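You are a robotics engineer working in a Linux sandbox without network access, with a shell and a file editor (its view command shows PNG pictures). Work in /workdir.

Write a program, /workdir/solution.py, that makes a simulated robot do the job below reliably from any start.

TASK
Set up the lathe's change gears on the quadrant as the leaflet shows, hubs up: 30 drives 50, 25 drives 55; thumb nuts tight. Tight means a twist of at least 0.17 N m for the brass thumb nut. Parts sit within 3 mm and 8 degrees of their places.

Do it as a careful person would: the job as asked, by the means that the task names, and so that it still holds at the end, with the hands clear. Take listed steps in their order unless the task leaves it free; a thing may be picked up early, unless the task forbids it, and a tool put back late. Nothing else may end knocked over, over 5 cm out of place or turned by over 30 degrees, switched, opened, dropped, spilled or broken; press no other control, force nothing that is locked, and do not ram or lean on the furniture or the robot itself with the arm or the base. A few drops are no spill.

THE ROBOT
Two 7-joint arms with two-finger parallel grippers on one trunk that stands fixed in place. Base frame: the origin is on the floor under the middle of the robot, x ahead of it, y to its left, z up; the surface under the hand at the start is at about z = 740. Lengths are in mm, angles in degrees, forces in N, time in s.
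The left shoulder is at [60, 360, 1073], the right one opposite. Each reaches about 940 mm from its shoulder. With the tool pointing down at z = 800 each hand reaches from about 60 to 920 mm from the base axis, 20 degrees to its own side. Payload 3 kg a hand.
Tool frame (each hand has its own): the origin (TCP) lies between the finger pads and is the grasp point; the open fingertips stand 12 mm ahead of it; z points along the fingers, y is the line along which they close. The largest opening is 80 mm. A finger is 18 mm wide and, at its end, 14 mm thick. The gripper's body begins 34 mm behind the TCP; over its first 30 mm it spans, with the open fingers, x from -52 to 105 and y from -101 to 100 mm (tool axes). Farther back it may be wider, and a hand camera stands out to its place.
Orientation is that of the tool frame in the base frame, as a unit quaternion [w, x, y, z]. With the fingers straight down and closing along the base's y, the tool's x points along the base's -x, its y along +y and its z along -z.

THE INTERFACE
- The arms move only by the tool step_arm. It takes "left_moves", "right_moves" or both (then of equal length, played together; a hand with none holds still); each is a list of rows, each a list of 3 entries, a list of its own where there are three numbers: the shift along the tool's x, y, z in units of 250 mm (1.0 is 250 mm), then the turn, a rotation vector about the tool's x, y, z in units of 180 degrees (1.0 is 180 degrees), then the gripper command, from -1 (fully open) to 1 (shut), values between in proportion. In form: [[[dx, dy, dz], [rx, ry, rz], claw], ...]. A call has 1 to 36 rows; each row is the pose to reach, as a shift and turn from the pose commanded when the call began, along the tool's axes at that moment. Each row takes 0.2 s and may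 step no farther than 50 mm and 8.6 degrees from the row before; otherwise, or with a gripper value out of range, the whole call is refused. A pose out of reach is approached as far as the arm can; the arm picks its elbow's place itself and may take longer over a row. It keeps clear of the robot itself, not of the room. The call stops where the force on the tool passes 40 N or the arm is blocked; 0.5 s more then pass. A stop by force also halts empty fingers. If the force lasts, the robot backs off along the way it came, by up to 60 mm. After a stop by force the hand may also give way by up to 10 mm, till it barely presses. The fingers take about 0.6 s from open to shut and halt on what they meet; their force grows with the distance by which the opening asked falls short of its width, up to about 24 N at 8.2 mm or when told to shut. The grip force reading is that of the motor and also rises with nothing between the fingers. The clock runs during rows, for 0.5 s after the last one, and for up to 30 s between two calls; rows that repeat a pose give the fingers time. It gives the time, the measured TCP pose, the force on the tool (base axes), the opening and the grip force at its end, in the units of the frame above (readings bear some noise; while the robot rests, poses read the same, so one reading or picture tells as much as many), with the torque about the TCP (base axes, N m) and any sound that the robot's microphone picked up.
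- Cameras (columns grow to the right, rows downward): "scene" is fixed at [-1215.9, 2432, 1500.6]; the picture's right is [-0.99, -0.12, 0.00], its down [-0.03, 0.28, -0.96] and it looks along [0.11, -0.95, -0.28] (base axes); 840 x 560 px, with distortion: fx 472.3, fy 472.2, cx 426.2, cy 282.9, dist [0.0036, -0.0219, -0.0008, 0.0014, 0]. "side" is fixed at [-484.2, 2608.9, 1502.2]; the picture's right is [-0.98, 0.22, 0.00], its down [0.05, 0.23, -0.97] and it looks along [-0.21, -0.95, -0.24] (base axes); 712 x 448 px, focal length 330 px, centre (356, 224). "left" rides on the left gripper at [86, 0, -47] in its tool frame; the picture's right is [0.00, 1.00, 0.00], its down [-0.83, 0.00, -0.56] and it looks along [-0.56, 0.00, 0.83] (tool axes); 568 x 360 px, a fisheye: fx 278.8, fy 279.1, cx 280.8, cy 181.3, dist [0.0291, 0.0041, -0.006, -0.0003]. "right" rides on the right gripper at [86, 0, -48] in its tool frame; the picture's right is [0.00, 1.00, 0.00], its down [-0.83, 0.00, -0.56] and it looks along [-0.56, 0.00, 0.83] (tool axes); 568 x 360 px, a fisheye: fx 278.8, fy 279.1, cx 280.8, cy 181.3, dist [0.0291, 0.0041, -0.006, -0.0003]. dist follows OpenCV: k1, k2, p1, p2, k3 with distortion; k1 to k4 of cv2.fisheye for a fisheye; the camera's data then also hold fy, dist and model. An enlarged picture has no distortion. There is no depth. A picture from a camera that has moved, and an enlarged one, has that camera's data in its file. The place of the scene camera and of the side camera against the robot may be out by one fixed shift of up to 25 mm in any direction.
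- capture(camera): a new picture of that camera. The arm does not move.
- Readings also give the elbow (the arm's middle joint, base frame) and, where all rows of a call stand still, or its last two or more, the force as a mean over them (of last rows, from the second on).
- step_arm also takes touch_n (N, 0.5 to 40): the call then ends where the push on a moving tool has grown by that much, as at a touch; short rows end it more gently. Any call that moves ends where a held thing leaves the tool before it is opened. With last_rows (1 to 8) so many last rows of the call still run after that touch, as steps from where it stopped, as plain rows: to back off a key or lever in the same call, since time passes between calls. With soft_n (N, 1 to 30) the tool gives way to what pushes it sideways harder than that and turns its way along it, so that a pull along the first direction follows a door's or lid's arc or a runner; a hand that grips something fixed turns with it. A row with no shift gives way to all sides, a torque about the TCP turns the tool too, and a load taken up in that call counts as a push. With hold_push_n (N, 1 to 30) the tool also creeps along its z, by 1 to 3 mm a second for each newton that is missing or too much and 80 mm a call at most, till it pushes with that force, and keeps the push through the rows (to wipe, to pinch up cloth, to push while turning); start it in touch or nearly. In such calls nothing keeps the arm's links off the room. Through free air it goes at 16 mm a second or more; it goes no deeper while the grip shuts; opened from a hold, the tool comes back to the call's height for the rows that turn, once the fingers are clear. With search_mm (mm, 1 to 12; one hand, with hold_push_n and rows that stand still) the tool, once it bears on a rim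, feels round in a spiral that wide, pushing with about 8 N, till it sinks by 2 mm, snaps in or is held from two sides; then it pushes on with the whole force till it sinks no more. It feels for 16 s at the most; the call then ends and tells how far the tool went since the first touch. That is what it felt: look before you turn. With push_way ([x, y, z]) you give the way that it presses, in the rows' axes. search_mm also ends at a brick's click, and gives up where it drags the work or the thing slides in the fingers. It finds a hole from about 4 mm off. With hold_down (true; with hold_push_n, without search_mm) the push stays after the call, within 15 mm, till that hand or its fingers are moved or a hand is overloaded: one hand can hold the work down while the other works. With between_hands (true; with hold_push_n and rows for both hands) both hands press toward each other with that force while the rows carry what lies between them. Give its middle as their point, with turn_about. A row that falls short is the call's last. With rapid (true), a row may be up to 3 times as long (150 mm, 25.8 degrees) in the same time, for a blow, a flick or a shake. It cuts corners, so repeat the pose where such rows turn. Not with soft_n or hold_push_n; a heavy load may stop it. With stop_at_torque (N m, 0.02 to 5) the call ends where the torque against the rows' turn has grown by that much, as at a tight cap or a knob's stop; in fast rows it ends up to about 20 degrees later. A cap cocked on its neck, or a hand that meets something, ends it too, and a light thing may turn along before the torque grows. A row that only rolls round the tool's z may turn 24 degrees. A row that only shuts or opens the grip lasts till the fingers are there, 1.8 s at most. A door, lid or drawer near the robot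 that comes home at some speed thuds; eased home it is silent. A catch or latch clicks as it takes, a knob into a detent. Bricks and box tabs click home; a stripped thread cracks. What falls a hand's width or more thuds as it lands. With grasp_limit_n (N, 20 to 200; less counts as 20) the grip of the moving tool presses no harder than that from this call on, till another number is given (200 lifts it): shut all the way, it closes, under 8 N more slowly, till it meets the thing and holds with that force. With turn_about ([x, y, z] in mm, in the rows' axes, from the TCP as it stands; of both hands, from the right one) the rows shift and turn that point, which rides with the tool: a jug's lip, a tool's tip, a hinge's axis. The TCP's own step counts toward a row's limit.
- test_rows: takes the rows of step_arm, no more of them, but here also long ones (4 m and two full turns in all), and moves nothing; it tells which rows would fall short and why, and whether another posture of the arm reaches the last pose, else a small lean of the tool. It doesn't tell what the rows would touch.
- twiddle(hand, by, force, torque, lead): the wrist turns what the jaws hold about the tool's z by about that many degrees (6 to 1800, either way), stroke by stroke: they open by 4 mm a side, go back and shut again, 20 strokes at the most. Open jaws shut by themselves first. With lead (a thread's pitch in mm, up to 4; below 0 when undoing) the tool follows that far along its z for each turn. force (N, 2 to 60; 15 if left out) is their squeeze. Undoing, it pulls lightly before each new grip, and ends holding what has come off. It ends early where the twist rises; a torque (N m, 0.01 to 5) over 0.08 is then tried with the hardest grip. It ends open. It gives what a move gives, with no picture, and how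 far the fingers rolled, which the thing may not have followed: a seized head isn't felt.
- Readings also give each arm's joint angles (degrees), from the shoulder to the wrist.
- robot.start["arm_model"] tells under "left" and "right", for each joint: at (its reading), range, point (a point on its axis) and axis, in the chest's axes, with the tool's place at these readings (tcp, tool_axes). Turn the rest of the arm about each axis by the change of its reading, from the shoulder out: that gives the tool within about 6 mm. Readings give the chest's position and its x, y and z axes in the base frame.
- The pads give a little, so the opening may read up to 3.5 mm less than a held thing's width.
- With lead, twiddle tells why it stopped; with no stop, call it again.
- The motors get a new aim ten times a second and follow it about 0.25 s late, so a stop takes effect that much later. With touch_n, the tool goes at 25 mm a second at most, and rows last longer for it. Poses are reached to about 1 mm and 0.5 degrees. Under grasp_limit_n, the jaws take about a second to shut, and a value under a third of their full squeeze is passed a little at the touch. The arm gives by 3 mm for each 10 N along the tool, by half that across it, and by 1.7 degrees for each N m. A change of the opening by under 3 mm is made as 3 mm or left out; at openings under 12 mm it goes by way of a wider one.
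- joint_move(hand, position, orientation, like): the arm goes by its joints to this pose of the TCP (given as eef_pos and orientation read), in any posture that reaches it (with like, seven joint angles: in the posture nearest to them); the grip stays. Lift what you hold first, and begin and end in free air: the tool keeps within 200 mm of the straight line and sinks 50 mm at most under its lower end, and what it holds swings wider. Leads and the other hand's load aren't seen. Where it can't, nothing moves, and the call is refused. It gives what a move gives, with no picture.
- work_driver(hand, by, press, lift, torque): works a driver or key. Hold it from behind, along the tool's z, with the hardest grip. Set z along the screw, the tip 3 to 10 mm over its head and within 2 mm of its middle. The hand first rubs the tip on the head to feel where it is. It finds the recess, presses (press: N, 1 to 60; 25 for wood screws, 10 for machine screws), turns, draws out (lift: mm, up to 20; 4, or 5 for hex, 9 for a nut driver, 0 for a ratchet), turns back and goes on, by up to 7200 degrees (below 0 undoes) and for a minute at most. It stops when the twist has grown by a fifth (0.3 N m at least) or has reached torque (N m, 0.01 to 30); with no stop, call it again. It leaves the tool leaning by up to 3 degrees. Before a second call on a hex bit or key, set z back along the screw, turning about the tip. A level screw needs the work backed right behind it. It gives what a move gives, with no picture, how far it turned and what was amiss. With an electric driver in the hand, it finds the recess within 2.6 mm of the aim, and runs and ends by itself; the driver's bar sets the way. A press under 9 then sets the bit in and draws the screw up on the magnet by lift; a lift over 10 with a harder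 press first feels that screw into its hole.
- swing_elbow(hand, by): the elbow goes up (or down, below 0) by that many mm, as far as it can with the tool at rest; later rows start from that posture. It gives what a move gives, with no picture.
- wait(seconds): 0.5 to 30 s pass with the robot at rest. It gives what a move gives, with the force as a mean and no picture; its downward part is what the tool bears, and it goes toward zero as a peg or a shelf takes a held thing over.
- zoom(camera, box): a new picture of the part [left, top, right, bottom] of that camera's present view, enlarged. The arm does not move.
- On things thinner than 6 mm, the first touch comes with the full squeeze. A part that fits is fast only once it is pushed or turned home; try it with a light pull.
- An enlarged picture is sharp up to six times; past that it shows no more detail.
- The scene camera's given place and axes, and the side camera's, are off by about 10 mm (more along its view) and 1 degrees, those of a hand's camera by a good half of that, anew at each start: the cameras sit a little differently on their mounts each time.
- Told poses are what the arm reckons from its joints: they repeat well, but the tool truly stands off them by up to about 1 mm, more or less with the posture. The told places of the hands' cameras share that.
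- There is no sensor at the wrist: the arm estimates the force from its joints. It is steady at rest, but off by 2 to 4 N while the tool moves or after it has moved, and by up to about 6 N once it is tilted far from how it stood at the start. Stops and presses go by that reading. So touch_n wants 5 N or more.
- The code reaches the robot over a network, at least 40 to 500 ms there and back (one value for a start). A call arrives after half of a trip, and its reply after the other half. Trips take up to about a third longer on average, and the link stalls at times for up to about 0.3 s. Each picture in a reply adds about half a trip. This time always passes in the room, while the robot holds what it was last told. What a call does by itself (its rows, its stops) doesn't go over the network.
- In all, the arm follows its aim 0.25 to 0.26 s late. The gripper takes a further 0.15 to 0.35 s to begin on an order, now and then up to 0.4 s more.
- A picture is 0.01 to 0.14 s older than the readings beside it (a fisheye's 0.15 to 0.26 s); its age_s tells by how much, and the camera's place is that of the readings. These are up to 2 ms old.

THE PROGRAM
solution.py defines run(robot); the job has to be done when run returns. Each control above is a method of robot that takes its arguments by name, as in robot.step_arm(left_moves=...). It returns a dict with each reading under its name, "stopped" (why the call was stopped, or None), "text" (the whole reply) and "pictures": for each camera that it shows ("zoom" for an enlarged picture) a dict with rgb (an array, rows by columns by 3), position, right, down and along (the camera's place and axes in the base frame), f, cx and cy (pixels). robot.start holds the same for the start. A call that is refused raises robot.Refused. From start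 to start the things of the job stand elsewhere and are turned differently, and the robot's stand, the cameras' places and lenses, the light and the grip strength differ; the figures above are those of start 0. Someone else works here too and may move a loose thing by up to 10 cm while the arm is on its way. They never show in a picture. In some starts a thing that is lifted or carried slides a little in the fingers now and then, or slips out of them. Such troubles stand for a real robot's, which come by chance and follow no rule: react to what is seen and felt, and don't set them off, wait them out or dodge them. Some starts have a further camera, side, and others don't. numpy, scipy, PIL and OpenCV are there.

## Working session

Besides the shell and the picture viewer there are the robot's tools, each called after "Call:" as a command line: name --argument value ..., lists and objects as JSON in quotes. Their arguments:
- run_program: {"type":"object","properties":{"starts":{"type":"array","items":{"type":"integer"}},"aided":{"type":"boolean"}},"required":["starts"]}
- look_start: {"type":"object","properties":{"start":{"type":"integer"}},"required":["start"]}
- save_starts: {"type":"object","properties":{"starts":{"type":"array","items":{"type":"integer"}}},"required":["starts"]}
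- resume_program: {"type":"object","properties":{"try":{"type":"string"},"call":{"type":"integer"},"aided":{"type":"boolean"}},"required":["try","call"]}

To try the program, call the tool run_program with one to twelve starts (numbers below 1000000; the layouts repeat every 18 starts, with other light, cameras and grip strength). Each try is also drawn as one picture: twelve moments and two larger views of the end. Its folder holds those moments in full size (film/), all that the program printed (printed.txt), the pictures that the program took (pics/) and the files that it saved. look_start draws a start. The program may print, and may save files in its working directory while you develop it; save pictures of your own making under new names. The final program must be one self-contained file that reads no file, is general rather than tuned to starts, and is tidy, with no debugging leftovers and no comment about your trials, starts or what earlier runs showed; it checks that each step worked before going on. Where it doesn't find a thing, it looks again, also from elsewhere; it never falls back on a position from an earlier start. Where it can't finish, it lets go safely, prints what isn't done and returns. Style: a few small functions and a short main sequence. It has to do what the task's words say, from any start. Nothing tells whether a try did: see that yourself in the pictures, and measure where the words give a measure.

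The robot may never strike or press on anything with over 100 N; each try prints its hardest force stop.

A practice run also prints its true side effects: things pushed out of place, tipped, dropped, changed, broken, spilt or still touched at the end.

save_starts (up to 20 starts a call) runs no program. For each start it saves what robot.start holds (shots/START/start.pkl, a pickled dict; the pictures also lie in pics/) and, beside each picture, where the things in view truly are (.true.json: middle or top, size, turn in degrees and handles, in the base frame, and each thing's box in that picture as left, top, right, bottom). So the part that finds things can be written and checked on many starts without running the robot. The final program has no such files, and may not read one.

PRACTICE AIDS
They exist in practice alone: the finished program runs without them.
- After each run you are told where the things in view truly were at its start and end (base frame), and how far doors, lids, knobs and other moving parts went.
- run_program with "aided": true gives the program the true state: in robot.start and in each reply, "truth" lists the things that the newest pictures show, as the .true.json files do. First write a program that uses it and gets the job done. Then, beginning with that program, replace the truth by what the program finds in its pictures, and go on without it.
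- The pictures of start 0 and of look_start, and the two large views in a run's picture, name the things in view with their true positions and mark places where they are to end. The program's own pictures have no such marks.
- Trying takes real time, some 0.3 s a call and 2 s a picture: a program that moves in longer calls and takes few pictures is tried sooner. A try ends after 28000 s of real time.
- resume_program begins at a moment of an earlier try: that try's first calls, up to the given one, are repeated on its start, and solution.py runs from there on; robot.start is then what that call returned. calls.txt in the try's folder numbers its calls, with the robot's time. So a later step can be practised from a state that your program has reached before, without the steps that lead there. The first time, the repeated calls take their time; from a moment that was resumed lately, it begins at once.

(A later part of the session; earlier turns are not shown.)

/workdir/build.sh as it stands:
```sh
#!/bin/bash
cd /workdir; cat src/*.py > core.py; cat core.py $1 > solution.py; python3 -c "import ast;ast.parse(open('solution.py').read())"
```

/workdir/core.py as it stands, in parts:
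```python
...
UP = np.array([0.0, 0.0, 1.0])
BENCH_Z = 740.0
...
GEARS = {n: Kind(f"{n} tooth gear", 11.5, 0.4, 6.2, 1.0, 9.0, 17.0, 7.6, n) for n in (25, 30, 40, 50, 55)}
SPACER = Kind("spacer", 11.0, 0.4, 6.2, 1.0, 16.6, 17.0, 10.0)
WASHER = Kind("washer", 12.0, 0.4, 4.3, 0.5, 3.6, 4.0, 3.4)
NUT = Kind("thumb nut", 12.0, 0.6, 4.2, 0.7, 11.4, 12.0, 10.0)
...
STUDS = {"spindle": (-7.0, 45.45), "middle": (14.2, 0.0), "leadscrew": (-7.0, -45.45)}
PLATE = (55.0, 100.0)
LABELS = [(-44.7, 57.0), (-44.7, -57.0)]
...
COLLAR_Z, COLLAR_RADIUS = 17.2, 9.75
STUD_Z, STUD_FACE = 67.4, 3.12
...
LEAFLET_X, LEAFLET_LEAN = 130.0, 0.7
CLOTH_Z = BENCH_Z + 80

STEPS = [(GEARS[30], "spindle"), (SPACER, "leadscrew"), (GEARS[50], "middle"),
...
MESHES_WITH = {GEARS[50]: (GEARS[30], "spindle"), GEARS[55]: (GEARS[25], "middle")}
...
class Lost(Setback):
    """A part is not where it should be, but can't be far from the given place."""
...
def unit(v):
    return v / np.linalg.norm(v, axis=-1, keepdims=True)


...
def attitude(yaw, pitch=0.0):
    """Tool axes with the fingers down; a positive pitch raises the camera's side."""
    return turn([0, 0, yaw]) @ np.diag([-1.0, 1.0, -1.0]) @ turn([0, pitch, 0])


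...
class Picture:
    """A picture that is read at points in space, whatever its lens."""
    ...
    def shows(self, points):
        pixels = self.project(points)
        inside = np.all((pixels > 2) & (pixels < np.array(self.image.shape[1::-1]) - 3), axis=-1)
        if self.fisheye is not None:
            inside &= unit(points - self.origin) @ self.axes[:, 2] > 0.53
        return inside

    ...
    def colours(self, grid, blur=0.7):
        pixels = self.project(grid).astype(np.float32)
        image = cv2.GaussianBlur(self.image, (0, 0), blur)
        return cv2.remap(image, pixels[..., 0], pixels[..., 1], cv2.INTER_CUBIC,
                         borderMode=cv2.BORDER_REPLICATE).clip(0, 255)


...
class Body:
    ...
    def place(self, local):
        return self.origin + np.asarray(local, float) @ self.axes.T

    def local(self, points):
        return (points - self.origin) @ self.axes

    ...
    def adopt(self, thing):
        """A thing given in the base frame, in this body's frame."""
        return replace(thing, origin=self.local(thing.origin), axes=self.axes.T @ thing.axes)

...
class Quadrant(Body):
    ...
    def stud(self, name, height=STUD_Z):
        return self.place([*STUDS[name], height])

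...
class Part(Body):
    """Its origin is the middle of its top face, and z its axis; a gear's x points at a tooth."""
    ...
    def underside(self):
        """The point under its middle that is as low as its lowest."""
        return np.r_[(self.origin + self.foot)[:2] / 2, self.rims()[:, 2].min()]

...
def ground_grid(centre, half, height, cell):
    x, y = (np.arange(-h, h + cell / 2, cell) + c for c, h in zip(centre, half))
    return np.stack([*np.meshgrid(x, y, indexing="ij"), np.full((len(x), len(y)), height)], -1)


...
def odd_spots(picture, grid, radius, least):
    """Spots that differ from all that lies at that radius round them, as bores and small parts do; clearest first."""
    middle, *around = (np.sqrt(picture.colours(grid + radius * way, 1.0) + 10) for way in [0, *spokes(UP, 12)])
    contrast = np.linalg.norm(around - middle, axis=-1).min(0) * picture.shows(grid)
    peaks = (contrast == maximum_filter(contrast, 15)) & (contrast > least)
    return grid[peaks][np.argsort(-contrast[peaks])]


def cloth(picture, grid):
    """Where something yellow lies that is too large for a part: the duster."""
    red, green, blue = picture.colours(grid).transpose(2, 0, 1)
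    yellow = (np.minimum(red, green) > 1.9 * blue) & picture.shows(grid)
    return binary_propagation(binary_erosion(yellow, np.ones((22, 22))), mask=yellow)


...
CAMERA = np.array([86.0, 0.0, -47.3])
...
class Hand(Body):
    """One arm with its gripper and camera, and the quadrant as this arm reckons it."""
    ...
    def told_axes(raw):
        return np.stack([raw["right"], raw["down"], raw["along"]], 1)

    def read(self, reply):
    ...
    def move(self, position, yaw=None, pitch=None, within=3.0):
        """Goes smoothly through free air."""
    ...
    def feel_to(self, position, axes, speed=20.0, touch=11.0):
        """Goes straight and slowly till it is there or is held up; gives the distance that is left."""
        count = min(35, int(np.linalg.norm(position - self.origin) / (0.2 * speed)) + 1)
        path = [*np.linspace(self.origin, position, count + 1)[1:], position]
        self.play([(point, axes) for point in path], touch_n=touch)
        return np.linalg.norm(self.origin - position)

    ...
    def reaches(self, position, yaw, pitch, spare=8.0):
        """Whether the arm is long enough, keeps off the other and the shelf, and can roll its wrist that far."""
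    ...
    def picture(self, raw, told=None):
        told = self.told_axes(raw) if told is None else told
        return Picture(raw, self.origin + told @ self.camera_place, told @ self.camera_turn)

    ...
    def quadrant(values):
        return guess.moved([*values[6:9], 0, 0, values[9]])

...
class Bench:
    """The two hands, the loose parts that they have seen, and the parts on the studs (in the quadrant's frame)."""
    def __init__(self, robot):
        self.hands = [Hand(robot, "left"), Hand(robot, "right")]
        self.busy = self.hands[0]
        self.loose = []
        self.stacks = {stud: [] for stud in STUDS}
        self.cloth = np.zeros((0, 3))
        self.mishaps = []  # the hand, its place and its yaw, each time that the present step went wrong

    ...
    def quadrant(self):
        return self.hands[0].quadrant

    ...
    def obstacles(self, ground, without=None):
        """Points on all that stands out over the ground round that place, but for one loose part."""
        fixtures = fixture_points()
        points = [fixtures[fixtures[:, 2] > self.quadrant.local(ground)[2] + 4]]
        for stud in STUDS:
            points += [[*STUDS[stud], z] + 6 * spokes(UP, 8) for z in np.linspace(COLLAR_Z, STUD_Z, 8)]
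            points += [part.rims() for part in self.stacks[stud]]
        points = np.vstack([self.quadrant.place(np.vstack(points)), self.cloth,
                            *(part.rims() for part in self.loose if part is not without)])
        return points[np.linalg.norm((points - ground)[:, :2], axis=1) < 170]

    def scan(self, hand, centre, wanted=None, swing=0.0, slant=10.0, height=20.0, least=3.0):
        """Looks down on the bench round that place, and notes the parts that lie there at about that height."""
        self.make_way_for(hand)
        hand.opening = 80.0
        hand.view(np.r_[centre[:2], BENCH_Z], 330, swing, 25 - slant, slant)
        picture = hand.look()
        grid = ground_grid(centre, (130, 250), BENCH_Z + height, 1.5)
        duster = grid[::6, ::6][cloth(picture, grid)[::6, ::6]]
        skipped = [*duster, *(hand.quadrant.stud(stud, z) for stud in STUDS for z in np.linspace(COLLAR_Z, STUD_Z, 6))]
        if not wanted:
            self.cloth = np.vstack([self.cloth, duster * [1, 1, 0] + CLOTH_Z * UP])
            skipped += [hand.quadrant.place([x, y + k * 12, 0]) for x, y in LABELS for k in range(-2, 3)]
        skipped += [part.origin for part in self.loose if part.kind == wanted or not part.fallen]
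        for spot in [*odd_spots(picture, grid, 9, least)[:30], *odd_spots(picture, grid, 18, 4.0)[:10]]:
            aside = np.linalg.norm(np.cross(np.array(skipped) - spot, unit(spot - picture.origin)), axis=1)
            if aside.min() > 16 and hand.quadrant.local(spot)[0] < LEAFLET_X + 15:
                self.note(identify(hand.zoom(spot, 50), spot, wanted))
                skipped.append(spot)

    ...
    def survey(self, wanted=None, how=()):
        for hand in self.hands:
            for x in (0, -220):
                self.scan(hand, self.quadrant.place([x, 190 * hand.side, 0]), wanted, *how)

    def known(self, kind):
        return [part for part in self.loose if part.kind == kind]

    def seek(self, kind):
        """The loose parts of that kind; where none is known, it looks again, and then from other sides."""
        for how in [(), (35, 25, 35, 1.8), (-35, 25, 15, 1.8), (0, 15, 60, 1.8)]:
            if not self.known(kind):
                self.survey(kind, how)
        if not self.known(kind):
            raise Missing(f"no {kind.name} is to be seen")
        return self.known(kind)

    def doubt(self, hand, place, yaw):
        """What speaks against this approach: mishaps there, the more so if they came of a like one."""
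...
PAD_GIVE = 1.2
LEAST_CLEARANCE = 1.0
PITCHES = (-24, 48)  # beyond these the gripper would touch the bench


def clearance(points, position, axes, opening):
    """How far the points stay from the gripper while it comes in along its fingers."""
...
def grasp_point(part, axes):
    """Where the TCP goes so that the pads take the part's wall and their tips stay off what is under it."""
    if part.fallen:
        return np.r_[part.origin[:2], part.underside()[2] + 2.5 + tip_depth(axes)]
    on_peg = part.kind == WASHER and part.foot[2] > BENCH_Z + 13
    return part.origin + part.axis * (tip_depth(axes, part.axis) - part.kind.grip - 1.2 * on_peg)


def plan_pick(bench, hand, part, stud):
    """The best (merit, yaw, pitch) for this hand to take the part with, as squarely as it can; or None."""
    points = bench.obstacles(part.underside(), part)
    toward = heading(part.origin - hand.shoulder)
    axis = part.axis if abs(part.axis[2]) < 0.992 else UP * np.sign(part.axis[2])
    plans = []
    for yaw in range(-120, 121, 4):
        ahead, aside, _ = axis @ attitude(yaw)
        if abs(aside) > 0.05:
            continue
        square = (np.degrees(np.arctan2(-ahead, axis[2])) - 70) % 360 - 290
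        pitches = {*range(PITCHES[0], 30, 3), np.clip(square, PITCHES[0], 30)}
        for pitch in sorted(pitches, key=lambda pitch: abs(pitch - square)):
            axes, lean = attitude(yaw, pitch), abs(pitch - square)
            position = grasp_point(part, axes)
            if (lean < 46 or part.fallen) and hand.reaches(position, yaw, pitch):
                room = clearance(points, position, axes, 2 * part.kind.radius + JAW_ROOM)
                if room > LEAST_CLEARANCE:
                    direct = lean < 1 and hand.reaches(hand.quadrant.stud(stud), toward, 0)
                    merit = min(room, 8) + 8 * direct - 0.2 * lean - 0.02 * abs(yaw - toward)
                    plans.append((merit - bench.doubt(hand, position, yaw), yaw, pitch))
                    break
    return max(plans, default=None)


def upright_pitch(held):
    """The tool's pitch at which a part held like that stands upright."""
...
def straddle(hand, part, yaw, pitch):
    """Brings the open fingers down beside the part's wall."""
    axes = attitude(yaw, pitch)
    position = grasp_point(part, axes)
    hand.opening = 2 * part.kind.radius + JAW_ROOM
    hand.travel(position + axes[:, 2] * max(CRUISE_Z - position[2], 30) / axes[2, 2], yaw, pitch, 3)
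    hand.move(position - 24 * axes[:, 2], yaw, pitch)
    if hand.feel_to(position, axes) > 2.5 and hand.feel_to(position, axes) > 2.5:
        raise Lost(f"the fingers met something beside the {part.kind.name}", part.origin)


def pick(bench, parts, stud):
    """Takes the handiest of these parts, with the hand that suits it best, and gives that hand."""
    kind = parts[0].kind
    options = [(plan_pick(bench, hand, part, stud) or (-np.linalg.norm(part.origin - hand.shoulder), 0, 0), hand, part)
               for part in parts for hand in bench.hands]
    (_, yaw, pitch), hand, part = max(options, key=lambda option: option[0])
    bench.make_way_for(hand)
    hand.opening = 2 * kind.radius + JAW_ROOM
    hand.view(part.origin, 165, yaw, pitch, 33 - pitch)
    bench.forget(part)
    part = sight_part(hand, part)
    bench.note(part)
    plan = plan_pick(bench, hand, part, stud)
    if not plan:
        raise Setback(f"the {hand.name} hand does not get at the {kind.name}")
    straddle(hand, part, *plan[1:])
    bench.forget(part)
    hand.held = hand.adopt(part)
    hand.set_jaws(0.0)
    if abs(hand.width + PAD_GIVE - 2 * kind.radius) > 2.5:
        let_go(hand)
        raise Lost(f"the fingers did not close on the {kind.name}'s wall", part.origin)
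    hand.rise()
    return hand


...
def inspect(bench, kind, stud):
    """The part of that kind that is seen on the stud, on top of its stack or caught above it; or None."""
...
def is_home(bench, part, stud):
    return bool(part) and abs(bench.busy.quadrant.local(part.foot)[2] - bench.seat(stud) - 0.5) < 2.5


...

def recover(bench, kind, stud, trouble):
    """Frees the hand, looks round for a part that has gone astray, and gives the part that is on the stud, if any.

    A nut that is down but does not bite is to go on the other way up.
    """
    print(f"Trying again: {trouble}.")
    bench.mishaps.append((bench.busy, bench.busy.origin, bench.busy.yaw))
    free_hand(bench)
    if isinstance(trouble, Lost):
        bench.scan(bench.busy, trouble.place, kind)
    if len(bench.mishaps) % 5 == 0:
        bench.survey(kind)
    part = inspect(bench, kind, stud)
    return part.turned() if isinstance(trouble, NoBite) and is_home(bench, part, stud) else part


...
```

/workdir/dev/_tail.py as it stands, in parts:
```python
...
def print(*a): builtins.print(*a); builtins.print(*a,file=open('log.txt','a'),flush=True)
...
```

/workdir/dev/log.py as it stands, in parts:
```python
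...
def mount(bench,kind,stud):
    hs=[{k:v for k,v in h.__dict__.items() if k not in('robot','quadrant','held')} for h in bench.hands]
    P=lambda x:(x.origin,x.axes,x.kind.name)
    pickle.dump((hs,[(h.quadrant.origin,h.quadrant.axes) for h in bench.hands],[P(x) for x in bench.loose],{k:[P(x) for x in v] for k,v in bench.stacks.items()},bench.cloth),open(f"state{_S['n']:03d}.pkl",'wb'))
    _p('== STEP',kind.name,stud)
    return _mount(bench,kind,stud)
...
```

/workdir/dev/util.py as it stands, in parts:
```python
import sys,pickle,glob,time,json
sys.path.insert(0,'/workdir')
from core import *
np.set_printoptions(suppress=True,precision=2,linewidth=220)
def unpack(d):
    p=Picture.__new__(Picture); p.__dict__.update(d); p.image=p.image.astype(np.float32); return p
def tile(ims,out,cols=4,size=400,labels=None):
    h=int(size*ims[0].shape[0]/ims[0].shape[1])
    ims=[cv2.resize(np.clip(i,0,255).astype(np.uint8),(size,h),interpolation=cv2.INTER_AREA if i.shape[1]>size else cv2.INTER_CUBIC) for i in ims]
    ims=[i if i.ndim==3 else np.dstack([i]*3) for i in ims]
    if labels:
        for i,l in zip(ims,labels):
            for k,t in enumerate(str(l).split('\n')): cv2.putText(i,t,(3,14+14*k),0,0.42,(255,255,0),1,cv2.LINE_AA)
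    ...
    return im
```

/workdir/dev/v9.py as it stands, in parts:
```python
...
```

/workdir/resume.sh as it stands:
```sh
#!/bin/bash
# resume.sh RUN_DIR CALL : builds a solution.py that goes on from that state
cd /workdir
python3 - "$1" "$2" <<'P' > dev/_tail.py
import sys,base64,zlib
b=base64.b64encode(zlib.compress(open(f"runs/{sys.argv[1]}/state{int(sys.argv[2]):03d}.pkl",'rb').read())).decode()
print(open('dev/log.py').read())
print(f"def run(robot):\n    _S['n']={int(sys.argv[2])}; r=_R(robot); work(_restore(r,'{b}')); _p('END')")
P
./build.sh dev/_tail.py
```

```bash
cd /workdir && awk '/STEP spacer lead/,/STEP 50/' runs/044_start111/log.txt | cut -c1-150 | sed -n 7,26p; cat > dev/state.py <<'EOF'
from util import *
import types
K={k.name:k for k in (*GEARS.values(),SPACER,WASHER,NUT)}
def load(run,call):
    hs,qs,loose,stacks,cl=pickle.load(open(f'/workdir/runs/{run}/state{call:03d}.pkl','rb')); P=lambda t:Part(t[0],t[1],K[t[2]])
    b=Bench.__new__(Bench); b.hands=[]; b.mishaps=[]
    for d,q in zip(hs,qs):
        h=Hand.__new__(Hand); h.__dict__.update(d); h.held=None; h.quadrant=Quadrant(*q,False); b.hands.append(h)
    b.busy=b.hands[0]; b.loose=[P(t) for t in loose]; b.stacks={k:[P(t) for t in v] for k,v in stacks.items()}; b.cloth=cl
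    return b
EOF
cd dev; python3 - <<'EOF'
from state import *
b=load('044_start111',153)
for p in b.known(SPACER): print(p.origin,p.axis,[plan_pick(b,h,p,'spindle') for h in b.hands])
EOF
grep "spacer" ../runs/044_start110/log.txt | grep "fit\|id " | tail -4 | cut -c1-150; ls ../runs/044_start109/pics | tail -5; ls ../runs/044_start109/state*
```

```text
[123 235s] plan_place 0
[125 242s] DROP spacer [680.8  26.3 870.2]
Trying again: the spacer is not between the fingers.
[128 244s]   id [679.8  68.8 760. ] spacer [673.72  65.79 791.07] ax [0. 0. 1.] ph 0.0
[129 244s]   id [ 712.8 -193.7  760. ] None
[130 244s]   id [642.3  85.3 760. ] None
[131 244s]   id [645.3 137.8 760. ] None
[132 244s]   id [732.3 235.3 760. ] None
[132 244s] TRUTH [([689.0, 198.0, 757.0], 0), ([674.0, 66.0, 783.0], 0)]
[134 257s]   fit None 0.0
[136 260s]   fit None 0.0
[136 260s] INSPECT leadscrew spacer None
[138 265s]   fit spacer [688.88 197.84 766.12] ax [ 0. -0.  1.] ph -0.0 0.96
[141 272s] feel 0.8 [688.89 197.83 768.55] off [-0.49 -0.33 -0.55] F [2.1, 0.3, 0.2]
[143 276s] picked left yaw -32 pitch 0 w 21.0 spacer [-0.23  0.55  1.88] ax [-0. -0. -1.] ph 148.3
[144 276s]   fit spacer [688.62 196.95 864.77] ax [-0.   -0.01  1.  ] ph -0.0 0.81
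[144 276s] hold spacer [-0.55 -0.1   2.12] ax [ 0. -0. -1.] ph 148.3 w 21.0
[144 276s] plan_place 0
[146 280s] sight [ 0.25 -0.22 -0.2 ] 0.0
[147 280s]   fit spacer [681.37   9.2  867.89] ax [-0.  0.  1.] ph 31.6 0.79
[673.72  65.79 791.07] [0. 0. 1.] [None, None]
[276 486s]   fit spacer [859.94 144.83 758.46] ax [-0.64  0.57  0.51] ph 16.3 0.91
[282 495s]   fit spacer [860.09 144.79 759.21] ax [-0.64  0.57  0.51] ph 20.5 0.93
[288 505s]   fit spacer [860.12 144.59 758.92] ax [-0.64  0.57  0.51] ph 20.4 0.91
[312 551s]   fit spacer [859.93 144.69 758.66] ax [-0.64  0.57  0.51] ph 20.5 0.91
602_right.png
603_zoom.json
603_zoom.png
604_zoom.json
604_zoom.png
../runs/044_start109/state056.pkl
../runs/044_start109/state076.pkl
../runs/044_start109/state095.pkl
../runs/044_start109/state132.pkl
../runs/044_start109/state164.pkl
../runs/044_start109/state202.pkl
../runs/044_start109/state240.pkl
../runs/044_start109/state290.pkl
../runs/044_start109/state329.pkl
```

```bash
cd /workdir/dev; ls ../runs/044_start110/state*; python3 - <<'EOF'
from state import *
import core
def plan(bench,hand,part,lift,room_):
    points = bench.obstacles(part.underside(), part)
    axis = part.axis if abs(part.axis[2]) < 0.992 else UP * np.sign(part.axis[2])
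    best=(-99,)
    for yaw in range(-120,121,4):
        ahead, aside, _ = axis @ attitude(yaw)
        if abs(aside) > 0.05: continue
        square = (np.degrees(np.arctan2(-ahead, axis[2])) - 70) % 360 - 290
        for pitch in {*range(PITCHES[0], 30, 3), np.clip(square, PITCHES[0], 30)}:
            axes, lean = attitude(yaw, pitch), abs(pitch - square)
            position = grasp_point(part, axes)+lift*(UP if part.fallen else part.axis)
            if (lean < 46 or part.fallen) and hand.reaches(position, yaw, pitch):
                best=max(best,(round(float(clearance(points, position, axes, 2 * part.kind.radius + room_)),1),yaw,round(pitch)))
    return best
b=load('044_start111',153); p=b.known(SPACER)[0]
import glob
b2=load('044_start110',int(sorted(glob.glob('../runs/044_start110/state*'))[-1][-7:-4])); p2=b2.known(SPACER)[0]; print(p2.origin,p2.axis)
for bb,pp in((b,p),(b2,p2)):
    for lift,room in[(0,13),(0,6),(3,6),(5,6),(6.5,6),(5,13)]:
        print(lift,room,[plan(bb,h,pp,lift,room) for h in bb.hands])
EOF
cd /workdir; grep -n "STEP washer lead" -A14 runs/044_start109/log.txt | cut -c1-140; grep -n "DROP washer" -A10 runs/044_start109/log.txt | tail -12 | cut -c1-140
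```

```text
../runs/044_start110/state058.pkl
../runs/044_start110/state093.pkl
../runs/044_start110/state133.pkl
../runs/044_start110/state169.pkl
[859.59 145.1  759.  ] [-0.63  0.58  0.51]
0 13 [(-0.7, -76, -6), (-0.7, 104, 6)]
0 6 [(-0.7, -76, -6), (-0.7, 104, 6)]
3 6 [(1.1, -76, -3), (1.1, 104, 3)]
5 6 [(1.6, -76, -3), (1.6, 104, 3)]
6.5 6 [(1.9, -72, -6), (1.9, 108, 6)]
5 13 [(1.6, -76, -3), (1.6, 104, 3)]
0 13 [(-2.6, -40, -24), (-99,)]
0 6 [(-2.6, -40, -24), (-99,)]
3 6 [(-0.4, -40, -24), (-99,)]
5 6 [(0.7, -40, -24), (-99,)]
6.5 6 [(1.6, -40, -24), (-99,)]
5 13 [(0.7, -40, -24), (-99,)]
231:[329 662s] == STEP washer leadscrew
232-[332 666s]   id [615.67 492.17 760.  ] None
233-[333 666s]   id [645.67 138.17 760.  ] None
234-[334 666s]   id [645.67  96.17 760.  ] None
235-[334 666s] TRUTH [([683.0, 101.0, 817.0], 0), ([709.0, 450.0, 743.0], 176), ([703.0, 55.0, 817.0], 0)]
236-[337 677s]   id [574.17 255.36 760.  ] None
237-[337 677s] TRUTH [([683.0, 101.0, 817.0], 0), ([709.0, 450.0, 743.0], 176), ([703.0, 55.0, 817.0], 0)]
238-[341 685s]   id [691.43 -12.32 760.  ] None
239-[342 685s]   id [643.43 -27.32 760.  ] None
240-[342 685s] TRUTH [([683.0, 101.0, 817.0], 0), ([709.0, 450.0, 743.0], 176), ([703.0, 55.0, 817.0], 0)]
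241-[344 694s] TRUTH [([683.0, 101.0, 817.0], 0), ([709.0, 450.0, 743.0], 176)]
242-[348 701s]   id [719.17   3.17 775.  ] None
243-[349 701s]   id [587.17 244.67 775.  ] None
244-[350 701s]   id [644.17 139.67 775.  ] None
245-[351 701s]   id [641.17  88.67 775.  ] None
--
207:[300 609s] DROP washer [701.8  67.1 863.3]
208-Trying again: the washer is not between the fingers.
209-[303 611s]   id [586.8 189.1 760. ] None
210-[304 611s]   id [586.8 247.6 760. ] None
211-[305 611s]   id [642.3  85.6 760. ] None
212-[306 611s]   id [711.3  15.1 760. ] None
213-[307 611s]   id [589.8 132.1 760. ] None
214-[308 611s]   id [643.8 138.1 760. ] None
215-[308 611s] TRUTH [([683.0, 101.0, 817.0], 0), ([709.0, 450.0, 743.0], 176), ([612.0, 129.0, 751.0], 0)]
216-[310 629s]   fit None 0.0
217-[312 633s]   fit None 0.0
```

```bash
cd /workdir; python3 - <<'EOF'
import cv2,glob,numpy as np
fs=sorted(glob.glob('runs/044_start109/pics/*_left.png'))
import json
out=[]
for f in fs:
    j=json.load(open(f[:-4]+'.json')); 
    if 'position' in j and j['position'][1]>230 and j['position'][0]>700 and j['position'][2]>1000: out.append(f)
print(out[-8:])
ims=[cv2.imread(f) for f in out[-2:]]
cv2.imwrite('my/a.png',cv2.resize(np.hstack(ims),None,fx=1.6,fy=1.6))
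EOF
```

```text
[]Traceback (most recent call last):
  File "<stdin>", line 10, in <module>
    return _nx.concatenate(arrs, 1, dtype=dtype, casting=casting)
           ~~~~~~~~~~~~~~~^^^^^^^^^^^^^^^^^^^^^^^^^^^^^^^^^^^^^^^
ValueError: need at least one array to concatenate
```

View /workdir/my/a.png

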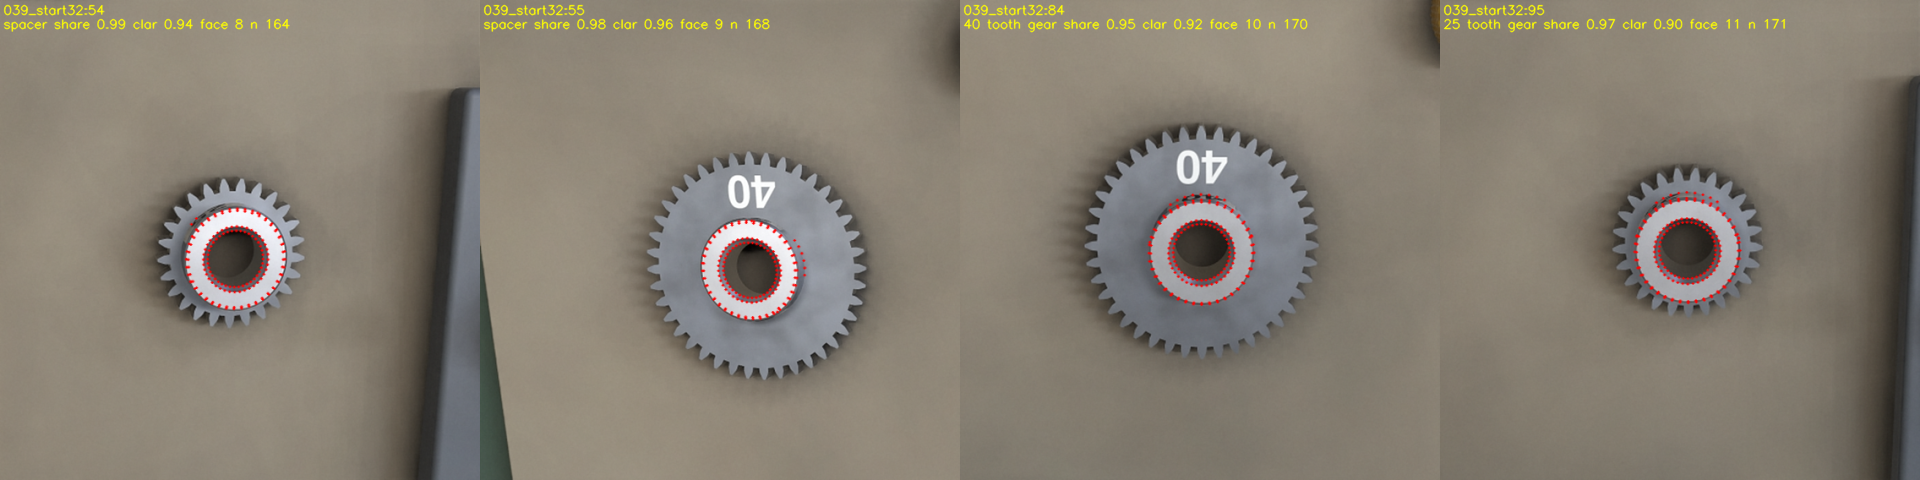

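```bash
cd /workdir; ls runs/044_start109/pics | grep left.png | tail -22 | tr '\n' ' '; cat runs/044_start109/pics/$(ls runs/044_start109/pics | grep left.json | tail -1) | cut -c1-400; python3 - <<'EOF'
import cv2,glob,numpy as np,json
fs=sorted(glob.glob('runs/044_start109/pics/*_left.png'))
ims=[cv2.imread(f) for f in fs[-8:]]
cv2.imwrite('my/a.png',np.vstack([np.hstack(ims[0:8:2][:2]),np.hstack(ims[0:8:2][2:])]))
EOF
```

```text
113_left.png 135_left.png 175_left.png 211_left.png 309_left.png 348_left.png 379_left.png 384_left.png 396_left.png 405_left.png 428_left.png 434_left.png 453_left.png 460_left.png 492_left.png 499_left.png 510_left.png 520_left.png 545_left.png 553_left.png 572_left.png 579_left.png {"position": [383.8, 243.3, 1059.4], "right": [-0.0003, 1.0, -0.0006], "down": [0.9128, 0.0005, 0.4084], "along": [0.4084, -0.0004, -0.9128], "f": 278.8, "cx": 280.8, "cy": 181.3, "fy": 279.1, "dist": [0.0291, 0.0041, -0.006, -0.0003], "model": "fisheye", "age_s": 0.195}
```

View /workdir/my/a.png

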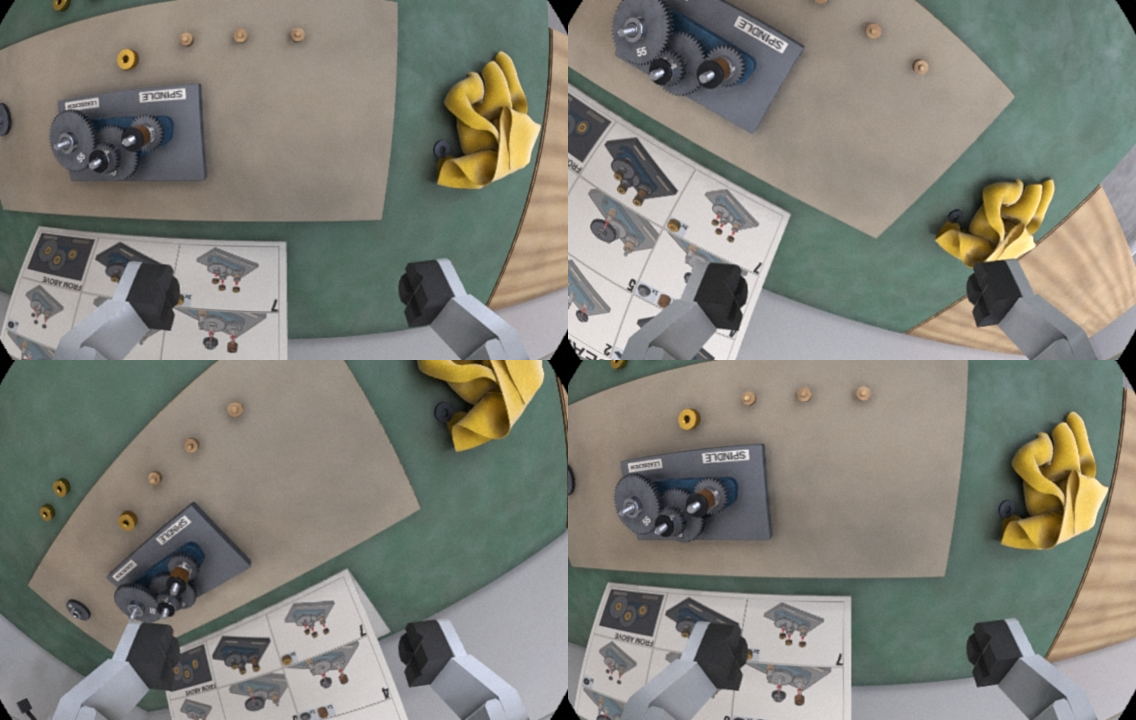

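```bash
cd /workdir/dev; python3 - <<'EOF'
from state import *
b=load('044_start109',329); h=b.hands[0]
for f in sorted(glob.glob('../runs/044_start109/pics/*_left.png'))[-16::2]:
    j=json.load(open(f[:-4]+'.json')); j['rgb']=cv2.imread(f)[...,::-1]
    told=Hand.told_axes(j); tool=told@h.camera_axes.T
    p=Picture(j,np.array(j['position'])-tool@CAMERA+told@h.camera_place,told@h.camera_turn)
    W=np.array([709,450,745.])
    out=[]
    for height in (20,):
        grid=ground_grid(b.quadrant.place([0,190,0]),(130,250),BENCH_Z+height,1.5)
        m=cloth(p,grid)
        sp=[*odd_spots(p,grid,9,1.8)[:30],*odd_spots(p,grid,18,4.0)[:10]]
        d=lambda pts,s: np.linalg.norm(np.cross(np.array(pts)-s,unit(s-p.origin)),axis=1).min(initial=999)
        du=grid[::6,::6][m[::6,::6]]; er=binary_erosion(m,iterations=7,border_value=1); de=grid[::6,::6][er[::6,::6]]
        print(f[-12:],len(sp),[(i,round(d([W],s)),round(d(du,s)),round(d(de,s))) for i,s in enumerate(sp) if d([W],s)<12],'near duster kept: old',sum(16<d(du,s)<40 for s in sp),'new',sum(d(de,s)>16 and d(du,s)<40 for s in sp))
EOF
```

```text
379_left.png 33 [(14, 1, 15, 25)] near duster kept: old 1 new 5
396_left.png 25 [] near duster kept: old 0 new 0
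428_left.png 20 [] near duster kept: old 0 new 4
453_left.png 30 [] near duster kept: old 0 new 2
492_left.png 27 [(13, 11, 7, 15)] near duster kept: old 1 new 3
510_left.png 26 [(15, 3, 999, 999)] near duster kept: old 0 new 0
545_left.png 21 [] near duster kept: old 0 new 2
572_left.png 33 [] near duster kept: old 0 new 3
```

```bash
cd /workdir/dev; grep " id \[ *\(69\|70\|71\|72\)[0-9.]* *4[2-7]" ../runs/044_start109/log.txt | cut -c1-120; python3 v9.py $(grep " id \[ *\(69\|70\|71\|72\)[0-9.]* *4[2-7]" ../runs/044_start109/log.txt | sed 's/^\[\([0-9]*\) .*/044_start109:\1/' | head -4)
```

```text
[341 685s]   id [691.43 -12.32 760.  ] None
[371 739s]   id [694.43  -1.82 775.  ] None
[393 795s]   id [691.43 -16.82 755.  ] None
[419 854s]   id [719.93  43.18 800.  ] None
[482 977s]   id [706.43  -1.82 775.  ] None
[509 1043s]   id [694.43 -22.82 755.  ] None
[534 1106s]   id [718.43  41.68 800.  ] None
```

View /workdir/my/a.png

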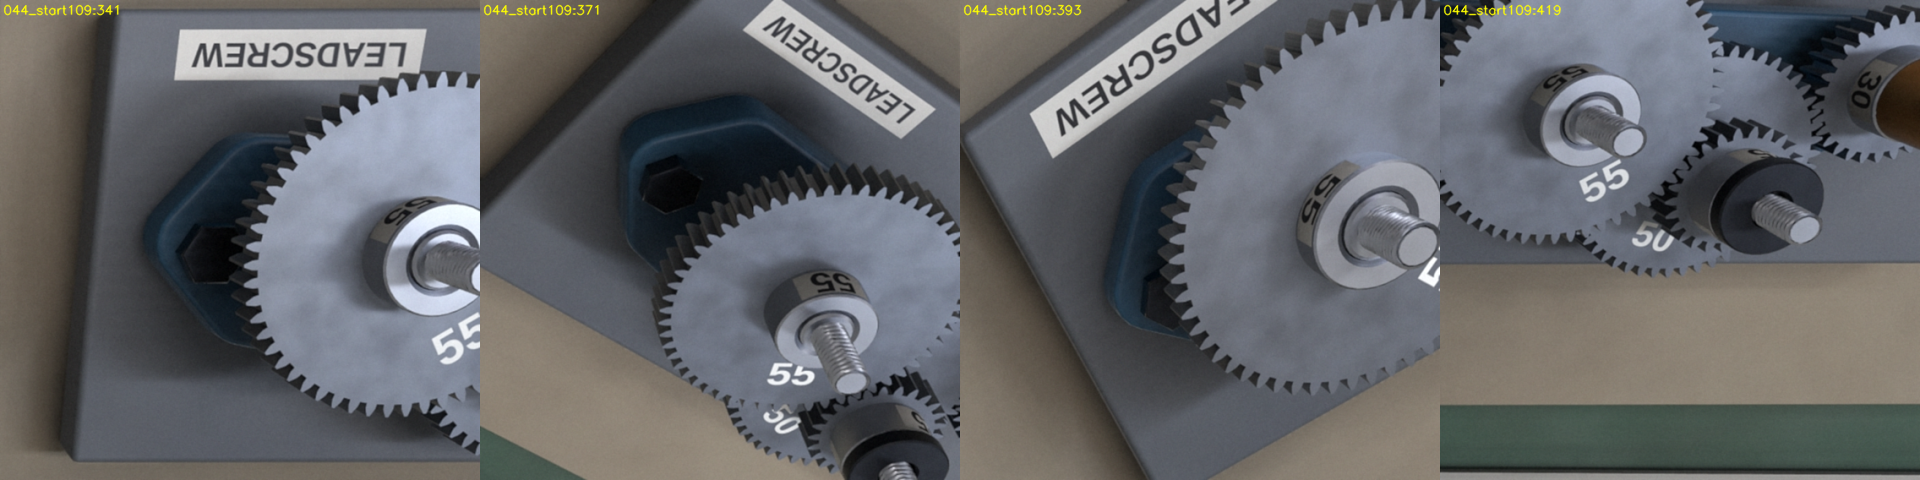

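```bash
cd /workdir && cp -r src src_043 && python3 - <<'EOF'
p='src/d_bench.py'; s=open(p).read()
old=s[s.index("        duster = grid[::6, ::6][cloth"):s.index("        skipped += [part.origin for part in self.loose if part.kind == wanted")]
new='''        duster = cloth(picture, grid)
        skipped = [hand.quadrant.stud(stud, z) for stud in STUDS for z in np.linspace(COLLAR_Z, STUD_Z, 6)]
        if wanted:
            skipped += [*grid[binary_erosion(duster, iterations=7, border_value=1)]]
        else:
            self.cloth = np.vstack([self.cloth, grid[::6, ::6][duster[::6, ::6]] * [1, 1, 0] + CLOTH_Z * UP])
            skipped += [*grid[duster], *(hand.quadrant.place([x, y + k * 12, 0]) for x, y in LABELS for k in range(-2, 3))]
'''
new='''        duster = binary_erosion(cloth(picture, grid), np.ones((11, 11) if wanted else (1, 1)), border_value=1)
        duster = grid[::6, ::6][duster[::6, ::6]]
        skipped = [*duster, *(hand.quadrant.stud(stud, z) for stud in STUDS for z in np.linspace(COLLAR_Z, STUD_Z, 6))]
        if not wanted:
            self.cloth = np.vstack([self.cloth, duster * [1, 1, 0] + CLOTH_Z * UP])
            skipped += [hand.quadrant.place([x, y + k * 12, 0]) for x, y in LABELS for k in range(-2, 3)]
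'''
s=s.replace(old,new)
s=s.replace('''        """The loose parts of that kind; where none is known, it looks again, and then from other sides."""
''','''        """The loose parts of that kind, or only those among the studs, which are in the way.

        Where none is known, it looks again, and then from other sides.
        """
''')
s=s.replace('''        return self.known(kind)

    def doubt''','''        parts = self.known(kind)
        return [part for part in parts if np.all(abs(self.quadrant.local(part.origin)[:2]) < PLATE)] or parts

    def doubt''')
old=s[s.index("                if room > LEAST_CLEARANCE:\n                    direct"):s.index("    return max(plans, default=None)")]
new='''                direct = lean < 1 and hand.reaches(hand.quadrant.stud(stud), toward, 0)
                merit = 8 * direct - 0.2 * lean - 0.02 * abs(yaw - toward) - bench.doubt(hand, position, yaw)
                if room > LEAST_CLEARANCE:
                    plans.append((merit + min(room, 8), yaw, pitch))
                    break
                if room > -MOST_OVERLAP:
                    plans.append((merit + 4 * room - 40, yaw, pitch))
'''
s=s.replace(old,new)
s=s.replace('''LEAST_CLEARANCE = 1.0
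''','''LEAST_CLEARANCE = 1.0
MOST_OVERLAP = 4.0  # obstacles are reckoned generously, so as a last resort the fingers feel their way past them
''')
open(p,'w').write(s)

p='src/e_job.py'; s=open(p).read()
old=s[s.index("    hand.move(position - 24 * axes[:, 2], yaw, pitch)"):s.index("def pick(")]
new='''    for goal in (position - 24 * axes[:, 2], position):
        if hand.feel_to(goal, axes) > 2.5 and hand.feel_to(goal, axes) > 2.5:
            raise Lost(f"the fingers met something beside the {part.kind.name}", part.origin)


'''
s=s.replace(old,new)
s=s.replace('''def recover(bench''','''def review_mate(bench, kind, stud):
    """Sees anew how the teeth stand on the gear that is on top on that stud."""
    before = bench.stacks[stud].pop()
    seen = inspect(bench, kind, stud)
    bench.stacks[stud].append(bench.busy.quadrant.adopt(seen) if is_home(bench, seen, stud) else before)


def recover(bench''')
s=s.replace('''        bench.survey(kind)
    part = inspect''','''        bench.survey(kind)
    if kind in MESHES_WITH:
        review_mate(bench, *MESHES_WITH[kind])
    part = inspect''')
open(p,'w').write(s)
EOF
./build.sh; awk 'length>120' core.py; cd dev; python3 - <<'EOF'
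from state import *
import time
b=load('044_start111',153); t=time.time()
print([(p.origin,[plan_pick(b,h,p,'spindle') for h in b.hands]) for p in b.seek(SPACER)],time.time()-t)
b=load('044_start110',169); print([(p.origin,[plan_pick(b,h,p,'spindle') for h in b.hands]) for p in b.seek(SPACER)])
b=load('044_start109',329); p=Part(np.array([709,450,745.]),np.eye(3),WASHER); print([plan_pick(b,h,p,'spindle') for h in b.hands])
import core; core.MOST_OVERLAP=20; print([plan_pick(b,h,p,'spindle') for h in b.hands])
EOF
```

```text
[(array([673.72,  65.79, 791.07]), [(np.float64(-44.786836433811736), -64, 0), (np.float64(-44.04428327888252), 36, 0)])] 0.32637572288513184
[(array([859.59, 145.1 , 759.  ]), [(np.float64(-58.19380938404949), -40, -24), None])]
[(np.float64(15.997801444077547), 8, 0), None]
[(np.float64(15.997801444077547), 8, 0), None]
```

```bash
cd /workdir/dev; python3 - <<'EOF'
from state import *
for r in sorted(glob.glob('../runs/04[34]_start*')):
    f=sorted(glob.glob(r+'/state*'))[0]; b=load(r.split('/')[-1],int(f[-7:-4]))
    c=b.quadrant.local(b.cloth) if len(b.cloth) else None
    print(r[-12:],len(b.cloth),None if c is None else (c.min(0)[:2].round(),c.max(0)[:2].round()))
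EOF
```

```text
/043_start37 0 None
/043_start38 0 None
/043_start40 0 None
/043_start41 43 (array([-75., 381.]), array([ 15., 435.]))
/043_start42 0 None
/043_start43 0 None
/043_start45 41 (array([-67., 390.]), array([ 14., 435.]))
/043_start46 45 (array([-85., 381.]), array([ 14., 435.]))
/043_start47 0 None
/043_start48 0 None
044_start109 0 None
044_start110 0 None
044_start111 0 None
044_start112 0 None
```

```bash
cd /workdir && python3 - <<'EOF'
p='src/d_bench.py'; s=open(p).read()
old=s[s.index("        duster = binary_erosion(cloth"):s.index("            skipped += [hand.quadrant.place([x, y + k * 12")]
new='''        skipped = [hand.quadrant.stud(stud, z) for stud in STUDS for z in np.linspace(COLLAR_Z, STUD_Z, 6)]
        skipped += [*duster_points(picture, grid)]
        if not wanted:
'''
s=s.replace(old,new)
s=s.replace("        self.cloth = np.zeros((0, 3))\n","")
s=s.replace('''        points = np.vstack([self.quadrant.place(np.vstack(points)), self.cloth,
''','''        points = np.vstack([self.quadrant.place(np.vstack(points)),
''')
open(p,'w').write(s)
p='src/a_head.py'; s=open(p).read()
s=s.replace("CLOTH_Z = BENCH_Z + 80\n","")
open(p,'w').write(s)
p='src/b_vision.py'; s=open(p).read()
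old=s[s.index("def cloth("):]
new='''def duster_points(picture, grid):
    """Points well inside what is yellow and too large for a part."""
    red, green, blue = picture.colours(grid).transpose(2, 0, 1)
    yellow = (np.minimum(red, green) > 1.9 * blue) & picture.shows(grid)
    duster = binary_propagation(binary_erosion(yellow, np.ones((22, 22)), border_value=1), mask=yellow)
    return grid[binary_erosion(duster, np.ones((9, 9)), border_value=1)]


'''
s=s.replace(old,new)
open(p,'w').write(s)
p='dev/log.py'; s=open(p).read()
s=s.replace("bench.cloth)","None)").replace("; b.cloth=cl","")
open(p,'w').write(s)
EOF
grep -n -i "cloth" src/*.py; ./resume.sh runs/044_start109 329; awk 'length>120' core.py
```

```text
Traceback (most recent call last):
  File "<stdin>", line 2, in <module>
FileNotFoundError: [Errno 2] No such file or directory: 'runs/runs/044_start109/state329.pkl'
```

Call:
resume_program --try "044_start109" --call 329

```text
start 109: the program crashed; ended at 663 s after 0 calls; force stops 0; side effects: none; picture: runs/045_start109/film.png
truly, at the start (base frame, mm): twenty five tooth gear middle [641.0, -118.0, 757.0], turned 103.0 degrees; thirty tooth gear middle [724.0, 206.0, 757.0], turned 178.0 degrees; fifty tooth gear middle [565.0, 337.0, 757.0], turned 132.0 degrees; fifty five tooth gear middle [778.0, -246.0, 757.0], turned 39.0 degrees; bronze spacer middle [777.0, 119.0, 757.0], turned -100.0 degrees; bronze spacer middle [764.0, 295.0, 757.0], turned 165.0 degrees; black stud washer middle [585.0, 260.0, 759.0], turned -90.0 degrees; black stud washer middle [585.0, 200.0, 759.0], turned -90.0 degrees; black stud washer middle [585.0, 140.0, 759.0], turned -90.0 degrees; brass thumb nut middle [499.0, 15.0, 746.0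], turned 17.0 degrees; brass thumb nut middle [500.0, -46.0, 746.0], turned 113.0 degrees; brass thumb nut middle [599.0, 67.0, 755.0], turned 32.0 degrees; forty tooth gear middle [645.0, -195.0, 757.0], turned -90.0 degrees; gear quadrant middle [690.0, 55.0, 790.0], turned -90.0 degrees; gear kit board middle [670.0, 55.0, 751.0], turned -90.0 degrees; yellow duster middle [678.0, 525.0, 766.0], its own corners [[653.0, 480.0, 741.0], [568.0, 539.0, 744.0], [713.0, 518.0, 810.0], [729.0, 438.0, 747.0]], 19% lying open
truly, at the end (base frame, mm): twenty five tooth gear middle [704.0, 55.0, 806.0], turned 79.0 degrees; thirty tooth gear middle [683.0, 101.0, 789.0], turned 175.0 degrees; fifty tooth gear middle [704.0, 55.0, 789.0], turned 76.0 degrees; fifty five tooth gear middle [683.0, 10.0, 806.0], turned 124.0 degrees; bronze spacer middle [683.0, 101.0, 806.0], turned -79.0 degrees; bronze spacer middle [683.0, 10.0, 789.0], turned 170.0 degrees; black stud washer middle [683.0, 101.0, 817.0], turned -78.0 degrees; black stud washer middle [709.0, 450.0, 743.0], turned 93.0 degrees; black stud washer middle [703.0, 55.0, 817.0], turned -103.0 degrees; brass thumb nut middle [499.0, 15.0, 746.0], turned 17.0 degrees; brass thumb nut middle [500.0, -46.0, 746.0], turned 113.0 degrees; brass thumb nut middle [599.0, 67.0, 755.0], turned 32.0 degrees; gear quadrant middle [690.0, 55.0, 790.0], turned -90.0 degrees; gear kit board middle [670.0, 55.0, 751.0], turned -90.0 degrees; forty tooth gear middle [645.0, -195.0, 757.0], turned -90.0 degrees; gear leaflet middle [931.0, 39.0, 873.0], turned -91.0 degrees
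Traceback (most recent call last):
  File "solution.py", line 1107, in run
    bench, to_do = Bench(robot), list(STEPS)
                   ~~~~~^^^^^^^
  File "solution.py", line 667, in __init__
    self.hands = [Hand(robot, "left"), Hand(robot, "right")]
                  ~~~~^^^^^^^^^^^^^^^
  File "solution.py", line 477, in __init__
    self.lens = robot.start["pictures"][name]
                ~~~~~~~~~~~~~~~~~~~~~~~^^^^^^
KeyError: 'left'
```

```bash
cd /workdir; ./resume.sh 044_start109 329 && tail -2 solution.py | cut -c1-80
```

```text
def run(robot):
    _S['n']=329; r=_R(robot); work(_restore(r,'eJyEvQeYZOV97skMoOBw188+964tyVfrt
```

Call:
resume_program --try "044_start109" --call 329

```text
start 109: the program ran to its end; ended at 1121 s after 207 calls; force stops 0; side effects: none; picture: runs/046_start109/film.png
truly, at the start (base frame, mm): twenty five tooth gear middle [641.0, -118.0, 757.0], turned 103.0 degrees; thirty tooth gear middle [724.0, 206.0, 757.0], turned 178.0 degrees; fifty tooth gear middle [565.0, 337.0, 757.0], turned 132.0 degrees; fifty five tooth gear middle [778.0, -246.0, 757.0], turned 39.0 degrees; bronze spacer middle [777.0, 119.0, 757.0], turned -100.0 degrees; bronze spacer middle [764.0, 295.0, 757.0], turned 165.0 degrees; black stud washer middle [585.0, 260.0, 759.0], turned -90.0 degrees; black stud washer middle [585.0, 200.0, 759.0], turned -90.0 degrees; black stud washer middle [585.0, 140.0, 759.0], turned -90.0 degrees; brass thumb nut middle [499.0, 15.0, 746.0], turned 17.0 degrees; brass thumb nut middle [500.0, -46.0, 746.0], turned 113.0 degrees; brass thumb nut middle [599.0, 67.0, 755.0], turned 32.0 degrees; forty tooth gear middle [645.0, -195.0, 757.0], turned -90.0 degrees; gear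 quadrant middle [690.0, 55.0, 790.0], turned -90.0 degrees; gear kit board middle [670.0, 55.0, 751.0], turned -90.0 degrees; yellow duster middle [678.0, 525.0, 766.0], its own corners [[653.0, 480.0, 741.0], [568.0, 539.0, 744.0], [713.0, 518.0, 810.0], [729.0, 438.0, 747.0]], 19% lying open
truly, at the end (base frame, mm): thirty tooth gear middle [683.0, 101.0, 789.0], turned 175.0 degrees; fifty tooth gear middle [704.0, 55.0, 789.0], turned 76.0 degrees; fifty five tooth gear middle [683.0, 10.0, 806.0], turned 124.0 degrees; bronze spacer middle [683.0, 101.0, 806.0], turned -79.0 degrees; black stud washer middle [683.0, 101.0, 817.0], turned -78.0 degrees; brass thumb nut middle [499.0, 15.0, 746.0], turned 17.0 degrees; brass thumb nut middle [500.0, -46.0, 746.0], turned 113.0 degrees; brass thumb nut middle [599.0, 67.0, 755.0], turned 32.0 degrees; forty tooth gear middle [645.0, -195.0, 757.0], turned -90.0 degrees; yellow duster middle [678.0, 525.0, 765.0], its own corners [[653.0, 480.0, 741.0], [568.0, 539.0, 744.0], [714.0, 516.0, 808.0], [718.0, 450.0, 741.0]], 19% lying open; gear quadrant middle [690.0, 55.0, 790.0], turned -90.0 degrees; gear leaflet middle [931.0, 39.0, 873.0], turned -91.0 degrees; gear kit board middle [670.0, 55.0, 751.0], turned -90.0 degrees
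Trying again: no washer is to be seen.
Stopped no washer is to be seen
```

```bash
cd /workdir && python3 - <<'EOF'
import re
o=[]
for l in open('runs/046_start109/log.txt'):
    m=re.match(r'\[(\d+).*id \[ *([\d.]+) +([-\d.]+) +([\d.]+) *\] (.*)',l)
    if m and float(m.group(3))>400: o.append((int(m.group(1)),round(float(m.group(2))),round(float(m.group(3))),round(float(m.group(4))),m.group(5)[:30]))
print(o)
near=[x for x in o if abs(x[1]-709)<22 and abs(x[2]-445)<22]; print(near)
import os
if near: os.system('cd dev; python3 v9.py '+' '.join(f'046_start109:{x[0]}' for x in near[:4]))
EOF
```

```text
[(334, 604, 486, 760, 'None'), (353, 572, 492, 775, 'None'), (356, 598, 465, 775, 'None'), (362, 547, 494, 775, 'None'), (386, 595, 477, 755, 'None'), (403, 575, 489, 800, 'None'), (405, 665, 492, 800, 'None'), (413, 595, 461, 800, 'None'), (414, 558, 471, 800, 'None'), (415, 567, 443, 800, 'None'), (417, 540, 480, 800, 'None'), (460, 587, 483, 775, 'None'), (466, 547, 494, 775, 'None'), (491, 595, 477, 755, 'None'), (506, 583, 471, 800, 'None'), (515, 595, 461, 800, 'None'), (516, 558, 471, 800, 'None'), (517, 567, 443, 800, 'None')]
[]
```

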